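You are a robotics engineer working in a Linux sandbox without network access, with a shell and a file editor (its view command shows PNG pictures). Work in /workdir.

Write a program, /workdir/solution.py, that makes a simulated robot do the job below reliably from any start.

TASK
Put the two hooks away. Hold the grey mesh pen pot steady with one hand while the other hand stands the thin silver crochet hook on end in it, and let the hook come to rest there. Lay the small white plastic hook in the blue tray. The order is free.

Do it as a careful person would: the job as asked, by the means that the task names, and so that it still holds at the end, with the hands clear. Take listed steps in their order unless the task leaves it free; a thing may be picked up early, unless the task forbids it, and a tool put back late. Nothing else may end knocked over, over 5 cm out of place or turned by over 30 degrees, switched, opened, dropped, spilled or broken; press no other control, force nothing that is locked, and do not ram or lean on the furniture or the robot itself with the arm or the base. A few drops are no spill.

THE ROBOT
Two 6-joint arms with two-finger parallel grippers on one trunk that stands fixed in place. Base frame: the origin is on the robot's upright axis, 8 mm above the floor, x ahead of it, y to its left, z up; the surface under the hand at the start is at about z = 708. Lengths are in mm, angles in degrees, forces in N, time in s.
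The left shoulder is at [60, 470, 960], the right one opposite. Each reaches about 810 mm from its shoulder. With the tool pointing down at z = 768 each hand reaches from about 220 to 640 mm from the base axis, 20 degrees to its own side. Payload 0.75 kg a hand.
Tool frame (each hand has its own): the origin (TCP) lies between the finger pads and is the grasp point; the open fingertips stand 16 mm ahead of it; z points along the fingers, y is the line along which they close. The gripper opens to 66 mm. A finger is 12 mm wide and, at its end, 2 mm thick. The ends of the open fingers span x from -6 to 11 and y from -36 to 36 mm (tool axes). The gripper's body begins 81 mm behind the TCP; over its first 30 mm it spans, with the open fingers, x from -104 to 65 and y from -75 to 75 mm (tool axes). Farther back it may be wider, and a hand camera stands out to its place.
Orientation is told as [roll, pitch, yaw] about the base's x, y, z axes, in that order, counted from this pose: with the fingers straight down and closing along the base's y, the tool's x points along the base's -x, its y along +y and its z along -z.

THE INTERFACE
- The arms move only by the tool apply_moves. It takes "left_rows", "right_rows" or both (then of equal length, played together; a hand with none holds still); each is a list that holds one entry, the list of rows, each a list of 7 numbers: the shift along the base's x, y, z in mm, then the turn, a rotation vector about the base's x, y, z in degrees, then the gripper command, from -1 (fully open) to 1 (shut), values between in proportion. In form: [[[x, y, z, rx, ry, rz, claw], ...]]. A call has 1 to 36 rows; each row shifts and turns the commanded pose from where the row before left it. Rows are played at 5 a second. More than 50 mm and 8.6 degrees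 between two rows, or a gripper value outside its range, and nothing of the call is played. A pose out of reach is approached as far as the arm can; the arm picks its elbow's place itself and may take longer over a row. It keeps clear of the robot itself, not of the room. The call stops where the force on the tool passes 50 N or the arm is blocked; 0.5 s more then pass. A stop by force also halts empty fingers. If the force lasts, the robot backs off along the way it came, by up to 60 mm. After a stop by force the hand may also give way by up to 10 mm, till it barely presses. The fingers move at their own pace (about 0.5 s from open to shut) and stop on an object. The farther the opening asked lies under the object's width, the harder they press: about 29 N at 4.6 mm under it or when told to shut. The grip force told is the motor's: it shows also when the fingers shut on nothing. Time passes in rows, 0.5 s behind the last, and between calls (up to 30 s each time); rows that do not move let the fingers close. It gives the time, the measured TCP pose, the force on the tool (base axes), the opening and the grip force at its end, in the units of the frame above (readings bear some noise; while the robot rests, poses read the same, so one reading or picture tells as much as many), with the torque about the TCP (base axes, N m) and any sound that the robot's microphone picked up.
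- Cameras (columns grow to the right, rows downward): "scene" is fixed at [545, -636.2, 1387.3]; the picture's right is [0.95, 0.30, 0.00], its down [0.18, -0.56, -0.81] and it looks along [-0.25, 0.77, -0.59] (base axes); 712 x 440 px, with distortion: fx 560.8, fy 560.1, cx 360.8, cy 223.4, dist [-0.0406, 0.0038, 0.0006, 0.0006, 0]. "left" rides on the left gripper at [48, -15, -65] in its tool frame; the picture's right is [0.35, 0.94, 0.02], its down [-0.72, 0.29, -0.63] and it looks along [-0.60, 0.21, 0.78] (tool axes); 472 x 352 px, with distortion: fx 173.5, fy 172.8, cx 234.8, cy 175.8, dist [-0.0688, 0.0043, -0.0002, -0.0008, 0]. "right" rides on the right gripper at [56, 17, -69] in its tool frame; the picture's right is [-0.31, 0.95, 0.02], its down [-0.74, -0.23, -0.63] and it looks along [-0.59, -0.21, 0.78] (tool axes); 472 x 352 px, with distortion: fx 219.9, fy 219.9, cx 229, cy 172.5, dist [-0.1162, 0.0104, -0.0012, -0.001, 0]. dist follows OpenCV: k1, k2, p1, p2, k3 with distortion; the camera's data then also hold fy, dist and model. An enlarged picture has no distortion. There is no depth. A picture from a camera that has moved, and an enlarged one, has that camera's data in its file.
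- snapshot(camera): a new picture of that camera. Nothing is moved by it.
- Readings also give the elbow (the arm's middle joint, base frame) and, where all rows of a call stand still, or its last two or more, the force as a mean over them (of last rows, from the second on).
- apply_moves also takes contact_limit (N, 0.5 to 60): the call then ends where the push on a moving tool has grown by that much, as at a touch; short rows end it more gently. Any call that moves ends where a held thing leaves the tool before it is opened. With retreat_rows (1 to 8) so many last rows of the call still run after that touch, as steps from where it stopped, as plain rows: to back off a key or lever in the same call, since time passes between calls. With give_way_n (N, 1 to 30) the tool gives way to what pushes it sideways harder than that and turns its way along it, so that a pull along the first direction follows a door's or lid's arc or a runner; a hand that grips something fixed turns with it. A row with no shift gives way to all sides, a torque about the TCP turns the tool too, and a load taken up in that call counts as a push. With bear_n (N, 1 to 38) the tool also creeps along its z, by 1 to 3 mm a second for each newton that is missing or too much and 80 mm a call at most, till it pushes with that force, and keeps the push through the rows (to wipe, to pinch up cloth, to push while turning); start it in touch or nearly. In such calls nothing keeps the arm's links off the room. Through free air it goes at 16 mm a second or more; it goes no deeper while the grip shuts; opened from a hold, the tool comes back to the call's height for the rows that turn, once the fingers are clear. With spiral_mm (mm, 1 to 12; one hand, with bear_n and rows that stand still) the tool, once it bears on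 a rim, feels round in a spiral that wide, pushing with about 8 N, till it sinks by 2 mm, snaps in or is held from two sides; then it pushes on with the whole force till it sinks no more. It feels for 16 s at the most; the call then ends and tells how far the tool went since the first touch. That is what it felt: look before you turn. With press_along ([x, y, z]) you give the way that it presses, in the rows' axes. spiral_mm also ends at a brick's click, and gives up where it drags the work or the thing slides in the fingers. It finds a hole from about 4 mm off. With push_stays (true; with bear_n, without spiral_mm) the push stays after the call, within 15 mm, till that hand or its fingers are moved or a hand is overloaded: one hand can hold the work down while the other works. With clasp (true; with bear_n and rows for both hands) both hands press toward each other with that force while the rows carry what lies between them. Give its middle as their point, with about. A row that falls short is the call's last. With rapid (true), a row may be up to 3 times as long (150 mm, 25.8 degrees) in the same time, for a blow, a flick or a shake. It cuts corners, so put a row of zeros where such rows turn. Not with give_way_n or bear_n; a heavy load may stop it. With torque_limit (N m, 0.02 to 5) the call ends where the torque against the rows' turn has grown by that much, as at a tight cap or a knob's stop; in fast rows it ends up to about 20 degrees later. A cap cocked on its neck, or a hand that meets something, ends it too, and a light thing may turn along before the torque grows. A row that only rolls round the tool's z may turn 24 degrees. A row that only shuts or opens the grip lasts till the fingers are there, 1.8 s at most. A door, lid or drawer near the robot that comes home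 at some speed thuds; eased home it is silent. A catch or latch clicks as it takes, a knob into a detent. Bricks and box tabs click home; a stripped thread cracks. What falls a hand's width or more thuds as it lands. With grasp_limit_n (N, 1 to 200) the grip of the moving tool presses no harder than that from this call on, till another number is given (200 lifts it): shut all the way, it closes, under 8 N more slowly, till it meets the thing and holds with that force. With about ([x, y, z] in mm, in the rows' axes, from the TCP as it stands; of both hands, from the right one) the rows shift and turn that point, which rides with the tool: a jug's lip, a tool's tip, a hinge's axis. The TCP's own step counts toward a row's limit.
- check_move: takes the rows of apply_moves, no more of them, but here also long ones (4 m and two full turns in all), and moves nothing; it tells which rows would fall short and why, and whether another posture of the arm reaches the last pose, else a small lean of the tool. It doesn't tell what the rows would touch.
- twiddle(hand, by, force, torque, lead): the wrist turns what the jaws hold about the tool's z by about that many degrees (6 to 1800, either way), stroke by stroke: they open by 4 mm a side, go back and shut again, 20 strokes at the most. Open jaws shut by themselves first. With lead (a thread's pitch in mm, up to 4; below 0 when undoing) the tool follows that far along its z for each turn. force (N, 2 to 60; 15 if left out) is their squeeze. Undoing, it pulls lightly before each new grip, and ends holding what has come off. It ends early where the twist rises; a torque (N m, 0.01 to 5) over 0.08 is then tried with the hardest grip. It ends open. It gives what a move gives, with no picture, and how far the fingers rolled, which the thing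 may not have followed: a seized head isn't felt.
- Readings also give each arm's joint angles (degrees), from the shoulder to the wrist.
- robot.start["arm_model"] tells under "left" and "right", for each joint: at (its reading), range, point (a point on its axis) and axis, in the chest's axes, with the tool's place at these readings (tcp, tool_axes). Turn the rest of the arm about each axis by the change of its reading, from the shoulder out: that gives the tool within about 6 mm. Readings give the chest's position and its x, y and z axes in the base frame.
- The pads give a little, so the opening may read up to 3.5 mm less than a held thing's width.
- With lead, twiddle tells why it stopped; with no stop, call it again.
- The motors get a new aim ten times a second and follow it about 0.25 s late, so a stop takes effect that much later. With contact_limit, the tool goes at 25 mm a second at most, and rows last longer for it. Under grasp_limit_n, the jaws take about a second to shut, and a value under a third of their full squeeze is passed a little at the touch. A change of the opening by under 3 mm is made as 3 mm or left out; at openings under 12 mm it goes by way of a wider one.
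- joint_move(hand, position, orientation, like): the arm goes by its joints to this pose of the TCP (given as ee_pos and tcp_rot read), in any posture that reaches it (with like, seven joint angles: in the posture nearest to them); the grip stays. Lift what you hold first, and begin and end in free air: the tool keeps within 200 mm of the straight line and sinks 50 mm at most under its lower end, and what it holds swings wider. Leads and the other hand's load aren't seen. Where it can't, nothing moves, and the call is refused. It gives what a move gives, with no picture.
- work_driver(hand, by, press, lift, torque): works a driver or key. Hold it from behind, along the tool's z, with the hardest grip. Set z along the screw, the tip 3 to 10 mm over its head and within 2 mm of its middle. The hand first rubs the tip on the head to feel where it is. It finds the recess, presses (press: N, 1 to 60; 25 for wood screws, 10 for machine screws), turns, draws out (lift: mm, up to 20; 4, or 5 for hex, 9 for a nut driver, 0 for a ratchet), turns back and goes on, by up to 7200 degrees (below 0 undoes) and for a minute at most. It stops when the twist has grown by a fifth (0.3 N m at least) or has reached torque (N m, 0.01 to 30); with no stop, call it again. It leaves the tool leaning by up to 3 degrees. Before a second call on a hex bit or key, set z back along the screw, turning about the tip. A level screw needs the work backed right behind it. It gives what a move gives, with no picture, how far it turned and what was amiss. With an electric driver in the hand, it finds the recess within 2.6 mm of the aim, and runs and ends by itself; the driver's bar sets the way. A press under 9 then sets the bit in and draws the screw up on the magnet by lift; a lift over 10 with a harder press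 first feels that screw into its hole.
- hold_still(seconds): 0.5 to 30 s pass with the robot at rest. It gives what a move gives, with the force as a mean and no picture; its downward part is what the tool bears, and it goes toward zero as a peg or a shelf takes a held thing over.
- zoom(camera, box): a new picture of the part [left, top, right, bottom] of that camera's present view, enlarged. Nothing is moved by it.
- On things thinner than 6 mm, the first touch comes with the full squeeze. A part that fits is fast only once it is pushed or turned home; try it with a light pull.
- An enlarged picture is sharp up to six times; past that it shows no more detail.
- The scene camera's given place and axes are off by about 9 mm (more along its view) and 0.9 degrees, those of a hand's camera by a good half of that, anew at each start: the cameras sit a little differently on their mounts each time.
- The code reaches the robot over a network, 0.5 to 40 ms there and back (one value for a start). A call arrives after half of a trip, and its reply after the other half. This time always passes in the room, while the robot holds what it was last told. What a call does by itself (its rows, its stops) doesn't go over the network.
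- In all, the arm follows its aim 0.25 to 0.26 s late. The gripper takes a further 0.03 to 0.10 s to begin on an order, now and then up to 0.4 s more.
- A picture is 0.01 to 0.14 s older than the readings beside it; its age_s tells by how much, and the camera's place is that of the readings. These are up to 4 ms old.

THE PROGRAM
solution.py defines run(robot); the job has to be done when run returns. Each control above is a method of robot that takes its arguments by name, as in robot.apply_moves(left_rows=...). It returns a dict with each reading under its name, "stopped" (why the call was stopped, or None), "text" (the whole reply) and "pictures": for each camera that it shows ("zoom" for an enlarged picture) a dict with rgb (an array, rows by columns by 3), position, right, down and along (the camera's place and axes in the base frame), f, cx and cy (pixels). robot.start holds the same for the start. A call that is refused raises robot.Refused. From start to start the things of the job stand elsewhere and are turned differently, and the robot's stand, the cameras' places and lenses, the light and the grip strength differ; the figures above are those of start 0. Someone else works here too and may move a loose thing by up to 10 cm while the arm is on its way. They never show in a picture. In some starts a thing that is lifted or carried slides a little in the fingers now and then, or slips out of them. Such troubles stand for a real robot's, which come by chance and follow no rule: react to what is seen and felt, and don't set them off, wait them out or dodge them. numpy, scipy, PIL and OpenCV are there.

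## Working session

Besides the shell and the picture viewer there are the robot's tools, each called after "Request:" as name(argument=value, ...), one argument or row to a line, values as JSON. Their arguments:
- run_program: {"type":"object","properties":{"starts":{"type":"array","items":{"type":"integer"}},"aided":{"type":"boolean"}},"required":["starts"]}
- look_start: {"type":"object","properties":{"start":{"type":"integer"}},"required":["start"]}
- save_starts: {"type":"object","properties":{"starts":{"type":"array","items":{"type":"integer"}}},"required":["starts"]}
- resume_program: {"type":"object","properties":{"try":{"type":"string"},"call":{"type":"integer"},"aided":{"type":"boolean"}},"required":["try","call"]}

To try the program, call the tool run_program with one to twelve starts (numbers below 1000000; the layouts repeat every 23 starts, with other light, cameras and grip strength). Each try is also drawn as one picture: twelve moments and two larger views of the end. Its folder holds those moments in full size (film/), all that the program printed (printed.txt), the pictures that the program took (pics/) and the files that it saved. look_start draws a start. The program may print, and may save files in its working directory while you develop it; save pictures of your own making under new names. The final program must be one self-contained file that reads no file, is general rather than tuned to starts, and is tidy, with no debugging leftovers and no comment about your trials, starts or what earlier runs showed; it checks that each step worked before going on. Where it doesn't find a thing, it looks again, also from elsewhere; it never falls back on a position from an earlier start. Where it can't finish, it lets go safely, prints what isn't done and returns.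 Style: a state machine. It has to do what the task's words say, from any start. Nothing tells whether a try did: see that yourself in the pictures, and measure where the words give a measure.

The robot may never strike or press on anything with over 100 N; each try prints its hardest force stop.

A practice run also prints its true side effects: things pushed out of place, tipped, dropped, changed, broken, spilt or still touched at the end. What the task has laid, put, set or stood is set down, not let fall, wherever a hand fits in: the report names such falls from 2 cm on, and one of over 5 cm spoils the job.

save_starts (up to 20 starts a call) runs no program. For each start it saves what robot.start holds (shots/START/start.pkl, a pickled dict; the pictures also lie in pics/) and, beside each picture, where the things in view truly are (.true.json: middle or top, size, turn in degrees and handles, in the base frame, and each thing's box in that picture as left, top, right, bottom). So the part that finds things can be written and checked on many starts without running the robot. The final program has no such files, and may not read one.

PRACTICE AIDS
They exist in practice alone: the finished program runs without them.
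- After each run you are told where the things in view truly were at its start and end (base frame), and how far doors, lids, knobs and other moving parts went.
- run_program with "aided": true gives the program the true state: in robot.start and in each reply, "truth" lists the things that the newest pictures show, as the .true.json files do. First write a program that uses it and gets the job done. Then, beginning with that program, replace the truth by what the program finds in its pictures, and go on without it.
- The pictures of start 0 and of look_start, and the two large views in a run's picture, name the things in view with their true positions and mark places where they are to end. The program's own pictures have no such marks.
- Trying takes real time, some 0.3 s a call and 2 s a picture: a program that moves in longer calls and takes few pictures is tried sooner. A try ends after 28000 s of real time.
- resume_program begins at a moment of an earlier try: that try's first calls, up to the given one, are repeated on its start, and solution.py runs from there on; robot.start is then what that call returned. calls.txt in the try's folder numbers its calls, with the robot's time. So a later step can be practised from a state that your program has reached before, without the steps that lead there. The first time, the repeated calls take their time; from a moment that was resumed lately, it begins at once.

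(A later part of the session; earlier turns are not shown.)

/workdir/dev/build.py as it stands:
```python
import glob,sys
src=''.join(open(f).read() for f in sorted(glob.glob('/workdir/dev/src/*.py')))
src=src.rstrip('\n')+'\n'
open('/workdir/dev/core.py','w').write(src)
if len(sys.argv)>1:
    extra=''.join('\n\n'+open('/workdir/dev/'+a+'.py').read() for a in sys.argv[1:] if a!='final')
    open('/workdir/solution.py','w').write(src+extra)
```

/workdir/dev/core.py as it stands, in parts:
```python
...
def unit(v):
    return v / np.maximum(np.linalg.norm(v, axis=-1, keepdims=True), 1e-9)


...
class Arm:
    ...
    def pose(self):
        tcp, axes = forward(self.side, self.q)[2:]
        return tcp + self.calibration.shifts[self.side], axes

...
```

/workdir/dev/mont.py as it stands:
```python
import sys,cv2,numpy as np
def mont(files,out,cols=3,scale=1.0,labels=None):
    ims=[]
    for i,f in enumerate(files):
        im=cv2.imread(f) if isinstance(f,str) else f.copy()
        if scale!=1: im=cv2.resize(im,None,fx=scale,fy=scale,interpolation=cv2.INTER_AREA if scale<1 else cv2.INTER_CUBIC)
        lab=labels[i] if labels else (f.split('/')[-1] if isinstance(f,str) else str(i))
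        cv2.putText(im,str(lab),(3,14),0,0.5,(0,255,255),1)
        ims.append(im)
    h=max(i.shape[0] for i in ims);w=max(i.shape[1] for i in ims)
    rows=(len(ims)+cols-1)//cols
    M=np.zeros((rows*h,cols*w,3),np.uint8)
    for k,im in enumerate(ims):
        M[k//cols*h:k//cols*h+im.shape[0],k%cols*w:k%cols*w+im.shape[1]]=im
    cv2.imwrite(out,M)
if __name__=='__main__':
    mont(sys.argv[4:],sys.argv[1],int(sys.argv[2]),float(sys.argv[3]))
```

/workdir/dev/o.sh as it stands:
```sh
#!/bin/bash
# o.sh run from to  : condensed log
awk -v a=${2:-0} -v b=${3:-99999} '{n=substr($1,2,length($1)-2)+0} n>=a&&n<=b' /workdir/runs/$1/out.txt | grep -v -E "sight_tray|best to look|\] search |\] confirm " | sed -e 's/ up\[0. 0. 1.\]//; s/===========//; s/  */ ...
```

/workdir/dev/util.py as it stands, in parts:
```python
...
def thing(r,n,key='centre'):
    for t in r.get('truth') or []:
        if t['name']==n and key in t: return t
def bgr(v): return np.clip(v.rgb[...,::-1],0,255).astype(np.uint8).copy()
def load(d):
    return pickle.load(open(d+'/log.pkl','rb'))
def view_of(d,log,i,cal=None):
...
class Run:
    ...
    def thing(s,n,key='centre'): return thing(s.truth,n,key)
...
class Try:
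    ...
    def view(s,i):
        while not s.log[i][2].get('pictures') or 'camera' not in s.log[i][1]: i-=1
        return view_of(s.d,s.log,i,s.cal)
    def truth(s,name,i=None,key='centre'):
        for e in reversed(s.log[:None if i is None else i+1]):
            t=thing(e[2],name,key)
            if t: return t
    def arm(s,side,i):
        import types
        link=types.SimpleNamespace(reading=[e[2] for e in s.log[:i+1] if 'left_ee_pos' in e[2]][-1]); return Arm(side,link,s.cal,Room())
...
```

```bash
cd /workdir/dev && cat > t33.py <<'EOF'
from util import *
r=Try(sys.argv[1]); a,b=int(sys.argv[2]),int(sys.argv[3]); last=None
for i in range(a,min(b,len(r.log))):
    n,k,e=r.log[i]; t=thing(e,'crochet hook'); p=thing(e,'pen pot')
    if n in('zoom','snapshot') or not p: continue
    s=f"pot {p['centre'][:2]} y{p['yaw']:.0f} t{p['tilt']}"+(f" rod {np.array(t['centre'])-p['centre']} z{t['foot_top_z']}" if t and len(sys.argv)>4 else '')
    if s!=last: print(i,n[:5],s,'gaps',e['left_finger_gap'],e['right_finger_gap'])
    last=s
EOF
./o.sh 030_start2001 110 150 200 | grep -E "touch|stand|peek|close"; python3 t33.py 030_start2001 128 146 rod; echo; ./o.sh 030_start2009 110 190 170 | grep -E "Pot|close|State"; python3 t33.py 030_start2009 100 191
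```

```text
[117] touch_down True off [-0.2 -1.5 -0.1] steps [10.4 3.1 2.3 2.4 2.2 2.5 -0. 0.1] F [ 6.3 6.4 6.6 6.6 6.6 8.1 9.8 10.7]
[118] close_on 200 -> None gap 3.9 at [571.3 118.3 726.8]
[119] best to stand the crochet hook in the pot -> <pose [285.9 -25. 824.3] z[-0.3 -0.9 -0.3] gap34 cost0.8> 
[123] peek above rod err [-0.5 8.7 5.2] [831.0, 957.0] pot [295.0, -65.0, 758.0] -122.0 0 gap 4.2
[131] touch_down True off [ 2.1 -1.3 0.9] steps [ 2.4 2.7 2.8 1.7 1.9 -0.1 -0. ] F [ 7.3 7.2 7. 6.7 6.5 8. 10.4 9.8]
[138] stand_crochet_hook -> State.RELEASE_POT t=233.2
128 apply pot [295.0, -65.0] y-122 t0 rod [-9. 11. 15.] z[710.0, 836.0] gaps 4.2 4.9
129 apply pot [295.0, -65.0] y-122 t0 rod [-8.  9. 13.] z[708.0, 834.0] gaps 4.2 4.9
130 apply pot [295.0, -65.0] y-122 t0 rod [-8.  9. 13.] z[708.0, 835.0] gaps 4.2 4.9
131 apply pot [295.0, -65.0] y-122 t0 rod [-7.  9. 13.] z[708.0, 835.0] gaps 4.2 4.9
133 apply pot [295.0, -65.0] y-122 t0 rod [0. 1. 4.] z[708.0, 816.0] gaps 13.0 4.9
134 apply pot [295.0, -65.0] y-122 t0 rod [0. 1. 4.] z[709.0, 816.0] gaps 18.2 4.9

[113] lay_white_hook -> State.SURVEY t=188.9
[120] survey -> State.CHOOSE t=194.3
[120] choose -> State.HOLD_POT t=194.3
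[126] last_look right Pot -> <pen pot [380.4 -18.4 746.7] yaw0 s87.7 sc0.78 err [-0.6 2.6 -1.3]> 
[128] reach_for right Pot 35 -> <pose [373.3 -50.8 792.1] z[ 0.5 -0. -0.9] gap28 cost2.3> q[ 63.6 35.8 90.8 -39. 45.7 -90.1]
[133] close_on 7 -> None gap 4.1 at [369.8 -49.5 790.4]
[133] hold_pot -> State.PICK_CROCHET_HOOK t=218.0
[149] close_on 200 -> None gap 3.2 at [301.7 459.9 719. ]
[150] pick_crochet_hook -> State.STAND_CROCHET_HOOK t=239.1
[176] stand_crochet_hook -> State.RELEASE_POT t=278.1
[182] release_pot -> State.SURVEY t=289.4
100 apply pot [381.0, -21.0] y-178 t0 gaps 2.5 66.1
133 apply pot [375.0, -20.0] y-165 t0 gaps 65.9 4.1
148 apply pot [375.0, -21.0] y-165 t0 gaps 23.8 4.1
150 apply pot [375.0, -20.0] y-165 t0 gaps 3.2 4.1
```

```bash
cd /workdir/dev && cat > t34.py <<'EOF'
from util import *
for d in sorted(sum((glob.glob(f'/workdir/runs/{g}_*') for g in sys.argv[1:]),[])):
    if not os.path.exists(d+'/log.pkl'): continue
    r=Try(d); st=[i for i,t,k in r.notes if t=='stand_crochet_hook']
    if not st: continue
    side=[k['side'] for i,t,k in r.notes if t=='peek above' and i<st[0]][-1]
    j=st[0]
    while r.log[j][2][side+'_finger_gap']>7: j-=1
    def off(i): return (np.array(r.truth('crochet hook',i)['centre'])-r.truth('pen pot',i)['centre'])
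    ax=r.arm(side,j).pose[1]; o=off(j); H=r.truth('pen pot')['size'][2]
    j0=[i for i,t,k in r.notes if t=='peek above' and i<st[0]][-1]
    push=np.linalg.norm(np.array(r.truth('pen pot',j)['centre'])-r.truth('pen pot',j0)['centre'])
    print(d[-13:].replace('_start',' '),f'|y.lean| {abs(unit(o[:2])@unit(ax[:2,1])):.1f} r',*[f'{np.hypot(*off(i)[:2])/H*100:.0f}' for i in (j,j+1,j+2,st[0])],f'push {push:.0f}',end=' | ')
EOF
python3 t34.py 025 026 027 029 030; python3 - <<'EOF'
import sys; sys.path.insert(0,'/workdir/dev')
from util import *
ims=[];labs=[]
for d in sorted(glob.glob('/workdir/runs/030_*'))[:9]:
    r=Try(d)
    for i,t,k in r.notes:
        if t=='peek above': ims.append(bgr(r.view(i))); labs.append(f'{r.n} {r.log[i][1]["camera"]}')
mont(ims[:18],'/workdir/tmp/a.png',6,0.5,labs)
EOF
```

```text
s/025 50 |y.lean| 0.7 r 25 26 26 26 push 0 | s/025 51 |y.lean| 1.0 r 26 26 26 26 push 1 | s/025 52 |y.lean| 1.0 r 19 24 24 24 push 0 | s/025 53 |y.lean| 0.5 r 19 23 23 24 push 1 | s/025 56 |y.lean| 1.0 r 28 28 28 28 push 0 | s/025 57 |y.lean| 1.0 r 25 25 25 25 push 0 | s/025 58 |y.lean| 0.4 r 19 26 26 27 push 0 | s/025 59 |y.lean| 0.9 r 27 27 27 3 push 0 | s/025 60 |y.lean| 1.0 r 24 26 26 26 push 0 | s/025 61 |y.lean| 1.0 r 28 28 28 28 push 3 | s/026 62 |y.lean| 1.0 r 24 27 28 28 push 0 | s/026 63 |y.lean| 1.0 r 27 29 29 29 push 0 | s/026 64 |y.lean| 0.3 r 25 28 27 27 push 1 | s/026 65 |y.lean| 0.7 r 21 25 25 25 push 0 | s/026 66 |y.lean| 0.1 r 19 25 25 25 push 0 | s/026 67 |y.lean| 0.7 r 17 23 23 23 push 0 | s/026 68 |y.lean| 0.4 r 21 24 24 24 push 0 | s/026 69 |y.lean| 0.3 r 22 26 26 26 push 0 | s/026 70 |y.lean| 0.9 r 23 25 26 27 push 1 | s/026 80 |y.lean| 1.0 r 23 25 26 26 push 1 | s/027 63 |y.lean| 0.7 r 26 28 28 25 push 1 | s/027 65 |y.lean| 0.6 r 20 26 26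 26 push 0 | s/027 66 |y.lean| 0.2 r 19 24 24 24 push 0 | 029 1006 |y.lean| 0.6 r 22 27 27 27 push 0 | 030 2000 |y.lean| 0.7 r 26 27 28 25 push 0 | 030 2001 |y.lean| 0.8 r 11 1 1 1 push 0 | 030 2002 |y.lean| 0.9 r 22 26 26 26 push 0 | 030 2003 |y.lean| 0.4 r 21 26 26 26 push 0 | 030 2004 |y.lean| 0.7 r 25 27 27 27 push 1 | 030 2005 |y.lean| 0.4 r 24 27 27 27 push 0 | 030 2006 |y.lean| 1.0 r 25 26 26 26 push 0 | 030 2007 |y.lean| 1.0 r 16 18 20 22 push 0 | 030 2008 |y.lean| 0.6 r 20 24 24 24 push 0 | 030 2009 |y.lean| 0.4 r 21 25 25 25 push 0 | 
```

View /workdir/tmp/a.png

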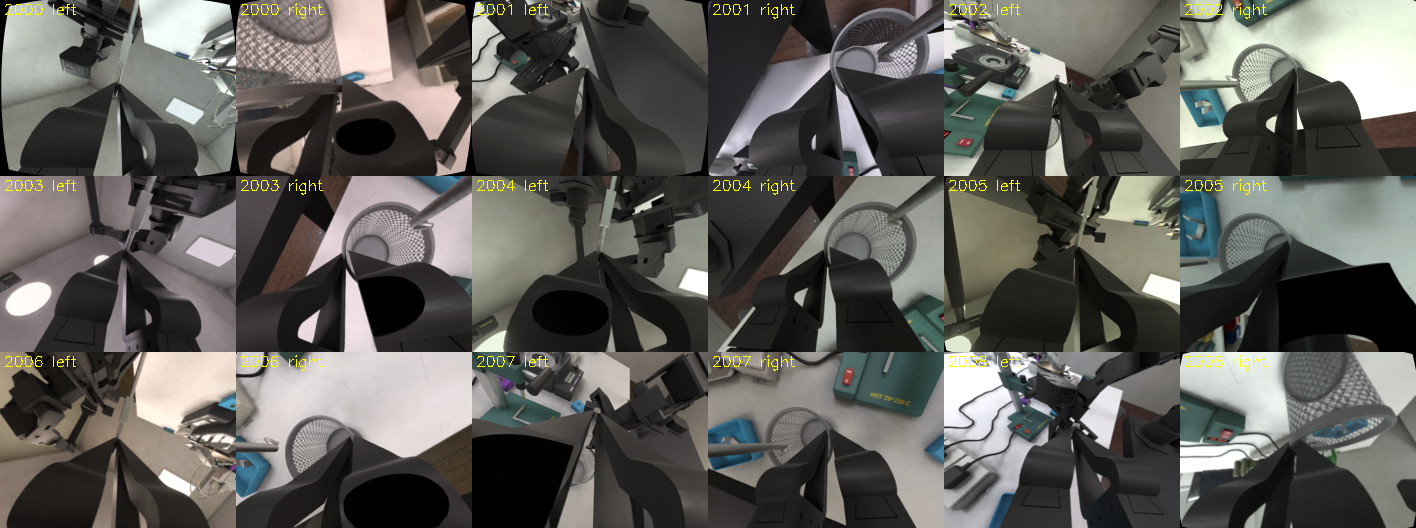

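```bash
cd /workdir/dev && cat > t35.py <<'EOF'
from util import *
for d in sorted(sum((glob.glob(f'/workdir/runs/{g}_*') for g in sys.argv[1:]),[])):
    if not os.path.exists(d+'/log.pkl'): continue
    r=Try(d); st=[i for i,t,k in r.notes if t=='stand_crochet_hook']; rl=[i for i,t,k in r.notes if t=='release_pot']
    if not st: continue
    def off(i): return (np.array(r.truth('crochet hook',i)['centre'])-r.truth('pen pot',i)['centre'])
    I=[st[0]-3,st[0]-2,st[0]-1,st[0],rl[0]-4,rl[0],len(r.log)-1]
    print(r.n,*[f'{np.linalg.norm(off(b)-off(a)):.0f}' for a,b in zip(I,I[1:])],end=' | ')
EOF
python3 t35.py 025 026 027 029 030; echo; n=$(grep "stand_crochet_hook ->" ../runs/025_start59/out.txt | grep -o '^\[[0-9]*' | tr -d '['); python3 t33.py 025_start59 $((n-9)) $((n+2)) rod; echo $n; grep "best to stand" ../runs/025_start59/out.txt
```

```text
50 0 0 0 1 1 0 | 51 0 0 0 0 9 0 | 52 0 0 0 0 0 0 | 53 0 0 0 0 0 0 | 56 0 0 0 0 1 0 | 57 0 0 0 1 0 9 | 58 1 0 0 0 0 0 | 59 0 28 0 0 0 0 | 60 0 0 0 0 0 0 | 61 0 0 0 0 2 0 | 62 0 0 0 1 0 0 | 63 0 0 0 0 0 0 | 64 0 0 0 0 0 0 | 65 0 5 0 1 0 0 | 66 0 0 0 0 0 0 | 67 0 3 0 0 0 0 | 68 0 0 0 0 1 24 | 69 0 5 0 0 0 0 | 70 0 0 0 0 1 0 | 80 0 1 0 0 0 0 | 63 0 4 0 0 0 0 | 65 0 0 0 0 0 0 | 66 0 0 0 0 2 0 | 1006 0 0 0 1 0 0 | 2000 0 2 0 0 0 2 | 2001 0 0 0 0 0 0 | 2002 0 0 0 0 1 0 | 2003 0 0 0 0 0 0 | 2004 0 0 0 0 0 0 | 2005 0 0 0 1 0 0 | 2006 0 0 0 0 0 0 | 2007 0 0 0 0 0 0 | 2008 0 0 0 0 1 0 | 2009 0 0 0 0 1 0 | 
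173 apply pot [468.0, 50.0] y87 t0 rod [19. 22. 17.] z[810.0, 947.0] gaps 4.5 5.5
174 apply pot [468.0, 50.0] y87 t0 rod [20. 21. 17.] z[810.0, 947.0] gaps 4.5 5.5
177 apply pot [468.0, 50.0] y87 t0 rod [15. 25. 16.] z[810.0, 946.0] gaps 13.5 5.5
178 apply pot [468.0, 50.0] y87 t0 rod [13. 26. 15.] z[809.0, 946.0] gaps 18.5 5.5
179 apply pot [468.0, 50.0] y87 t0 rod [ 8. 27. 14.] z[809.0, 944.0] gaps 34.5 5.5
181 apply pot [468.0, 50.0] y87 t0 rod [-2.  3.  5.] z[809.0, 925.0] gaps 34.5 5.5
182
[159] best to stand the crochet hook in the pot -> <pose [487.7  90.6 934. ] z[ 0.3 -1.  -0.1] gap34 cost1.8> 
```

```bash
cd /workdir/dev && python3 build.py final && python3 lint.py /workdir/solution.py; wc -l /workdir/solution.py; grep -n -i -E "truth|devlog|trace|open\(|imwrite|pickle" /workdir/solution.py | head
```

```text
undefined set()
unused ['__lt__', '__getitem__']
unused attrs []
unknown self attrs set()
long [] lines 2016
2016 /workdir/solution.py
364:def trace_outline(view, patch, count=90):
386:    outline = trace_outline(view, patch)
408:                return tray, trace_outline(view, patch)
```

```bash
cd /workdir && sed -n 1,120p solution.py
```

```text
"""Put the two hooks away.

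The arms and cameras are first calibrated on the blue tray. One hand then lays the white hook
in the tray. After that one hand holds the pen pot by its rim while the other stands the
crochet hook in it. A pot that only one hand can reach is fetched for this and put back.

After each part of the job, and after any setback, the table is surveyed anew, and the next
step is chosen by what is seen. The state machine is the class Job, at the end of this file.

Lengths are in mm and angles in radians; places are given in the base frame.
"""
import contextlib
import copy
import enum
import itertools

import cv2
import numpy as np
from scipy import ndimage
from scipy.optimize import least_squares, minimize
from scipy.spatial.distance import cdist
from scipy.spatial.transform import Rotation

DEG = np.pi / 180
UP = np.array([0.0, 0.0, 1.0])


class Setback(Exception):
    """A step did not work."""


class NoWay(Setback):
    """No pose or path was found for a step, so nothing has been moved."""


# --------------------------------------------------------------------------------------
# Geometry and kinematics
# --------------------------------------------------------------------------------------

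SHOULDER = {"left": np.array([60.0, 470.0, 960.0]), "right": np.array([60.0, -470.0, 960.0])}
UPPER_ARM, FOREARM, HAND, ELBOW_SET = 305.9, 300.0, 199.7, 11.25 * DEG
JOINT_LOW = np.array([-110, -75, 30, -150, 14, -165]) * DEG
JOINT_HIGH = np.array([110, 66, 168, 150, 120, 165]) * DEG
FULL_GAP = 66.0
TIP = np.array([4.4, 0.0, 16.0])  # midway between the fingers' ends, tool frame

# Balls (x, y, z, radius; tool frame) that cover one finger and the gripper's body.
FINGER_BALLS = np.array([(4, 0, 11, 5), (1, 1, -1, 9), (-6, 4, -19, 15), (-13, 11, -42, 24),
                         (-20, 14, -68, 32)], float)
BODY_BALLS = np.array([(-15, 54, -92, 30), (-15, -54, -92, 30), (-15, 20, -95, 34),
                       (-15, -20, -95, 34), (-82, 0, -106, 36), (-45, 0, -115, 30),
                       (0, 0, -135, 38), (-15, 0, -170, 42), (0, 0, -200, 38)], float)
NO_LOAD = np.zeros((0, 4))


def unit(v):
    return v / np.maximum(np.linalg.norm(v, axis=-1, keepdims=True), 1e-9)


def bearing(v):
    """The angle of a vector about the upright."""
    return np.arctan2(v[..., 1], v[..., 0])


def level(angle):
    """The level unit vector with this bearing."""
    return np.stack([np.cos(angle), np.sin(angle), np.zeros_like(angle)], -1)


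def turn(axis, angle):
    """Rotation matrices about "x", "y" or "z"."""
    k = "xyz".index(axis)
    i, j = (k + 1) % 3, (k + 2) % 3
    m = np.zeros(np.shape(angle) + (3, 3))
    m[..., k, k] = 1
    m[..., i, i] = m[..., j, j] = np.cos(angle)
    m[..., j, i] = np.sin(angle)
    m[..., i, j] = -np.sin(angle)
    return m


def rotation(vector):
    return Rotation.from_rotvec(vector).as_matrix()


def tool_axes(heading, tilt, roll=0.0):
    """Tool axes whose fingers lean by tilt from straight down toward heading."""
    return turn("z", heading) @ turn("y", np.pi - np.asarray(tilt)) @ turn("z", roll)


def choices(*values):
    """Every combination of the given values, as one flat array for each of them."""
    return [a.ravel() for a in np.meshgrid(*values, indexing="ij")]


def cube(centre, half):
    return centre + np.column_stack(choices((-1, 1), (-1, 1), (-1, 1))) * half


def places_round(centre, reach, step=3.0):
    """A level grid of places within reach of the centre."""
    offsets = np.column_stack(choices(*[np.arange(-reach, reach + 1, step)] * 2, [0.0]))
    return centre + offsets[np.linalg.norm(offsets, axis=1) <= reach]


def reaches(places):
    """How far these places are from each shoulder, on the floor plan."""
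    return np.array([np.linalg.norm((places - at)[:, :2], axis=1) for at in SHOULDER.values()])


def forward(side, q):
    """Elbow, wrist, TCP and tool axes at these joint angles."""
    waist = turn("z", q[..., 0])
    elbow = SHOULDER[side] + (waist @ turn("y", q[..., 1] + ELBOW_SET))[..., 2] * UPPER_ARM
    fore = waist @ turn("y", q[..., 1] + q[..., 2])
    wrist = elbow + fore[..., 2] * FOREARM
    axes = fore @ turn("z", q[..., 3]) @ turn("y", q[..., 4]) @ turn("z", q[..., 5])
    return elbow, wrist, wrist + axes[..., 2] * HAND, axes
```

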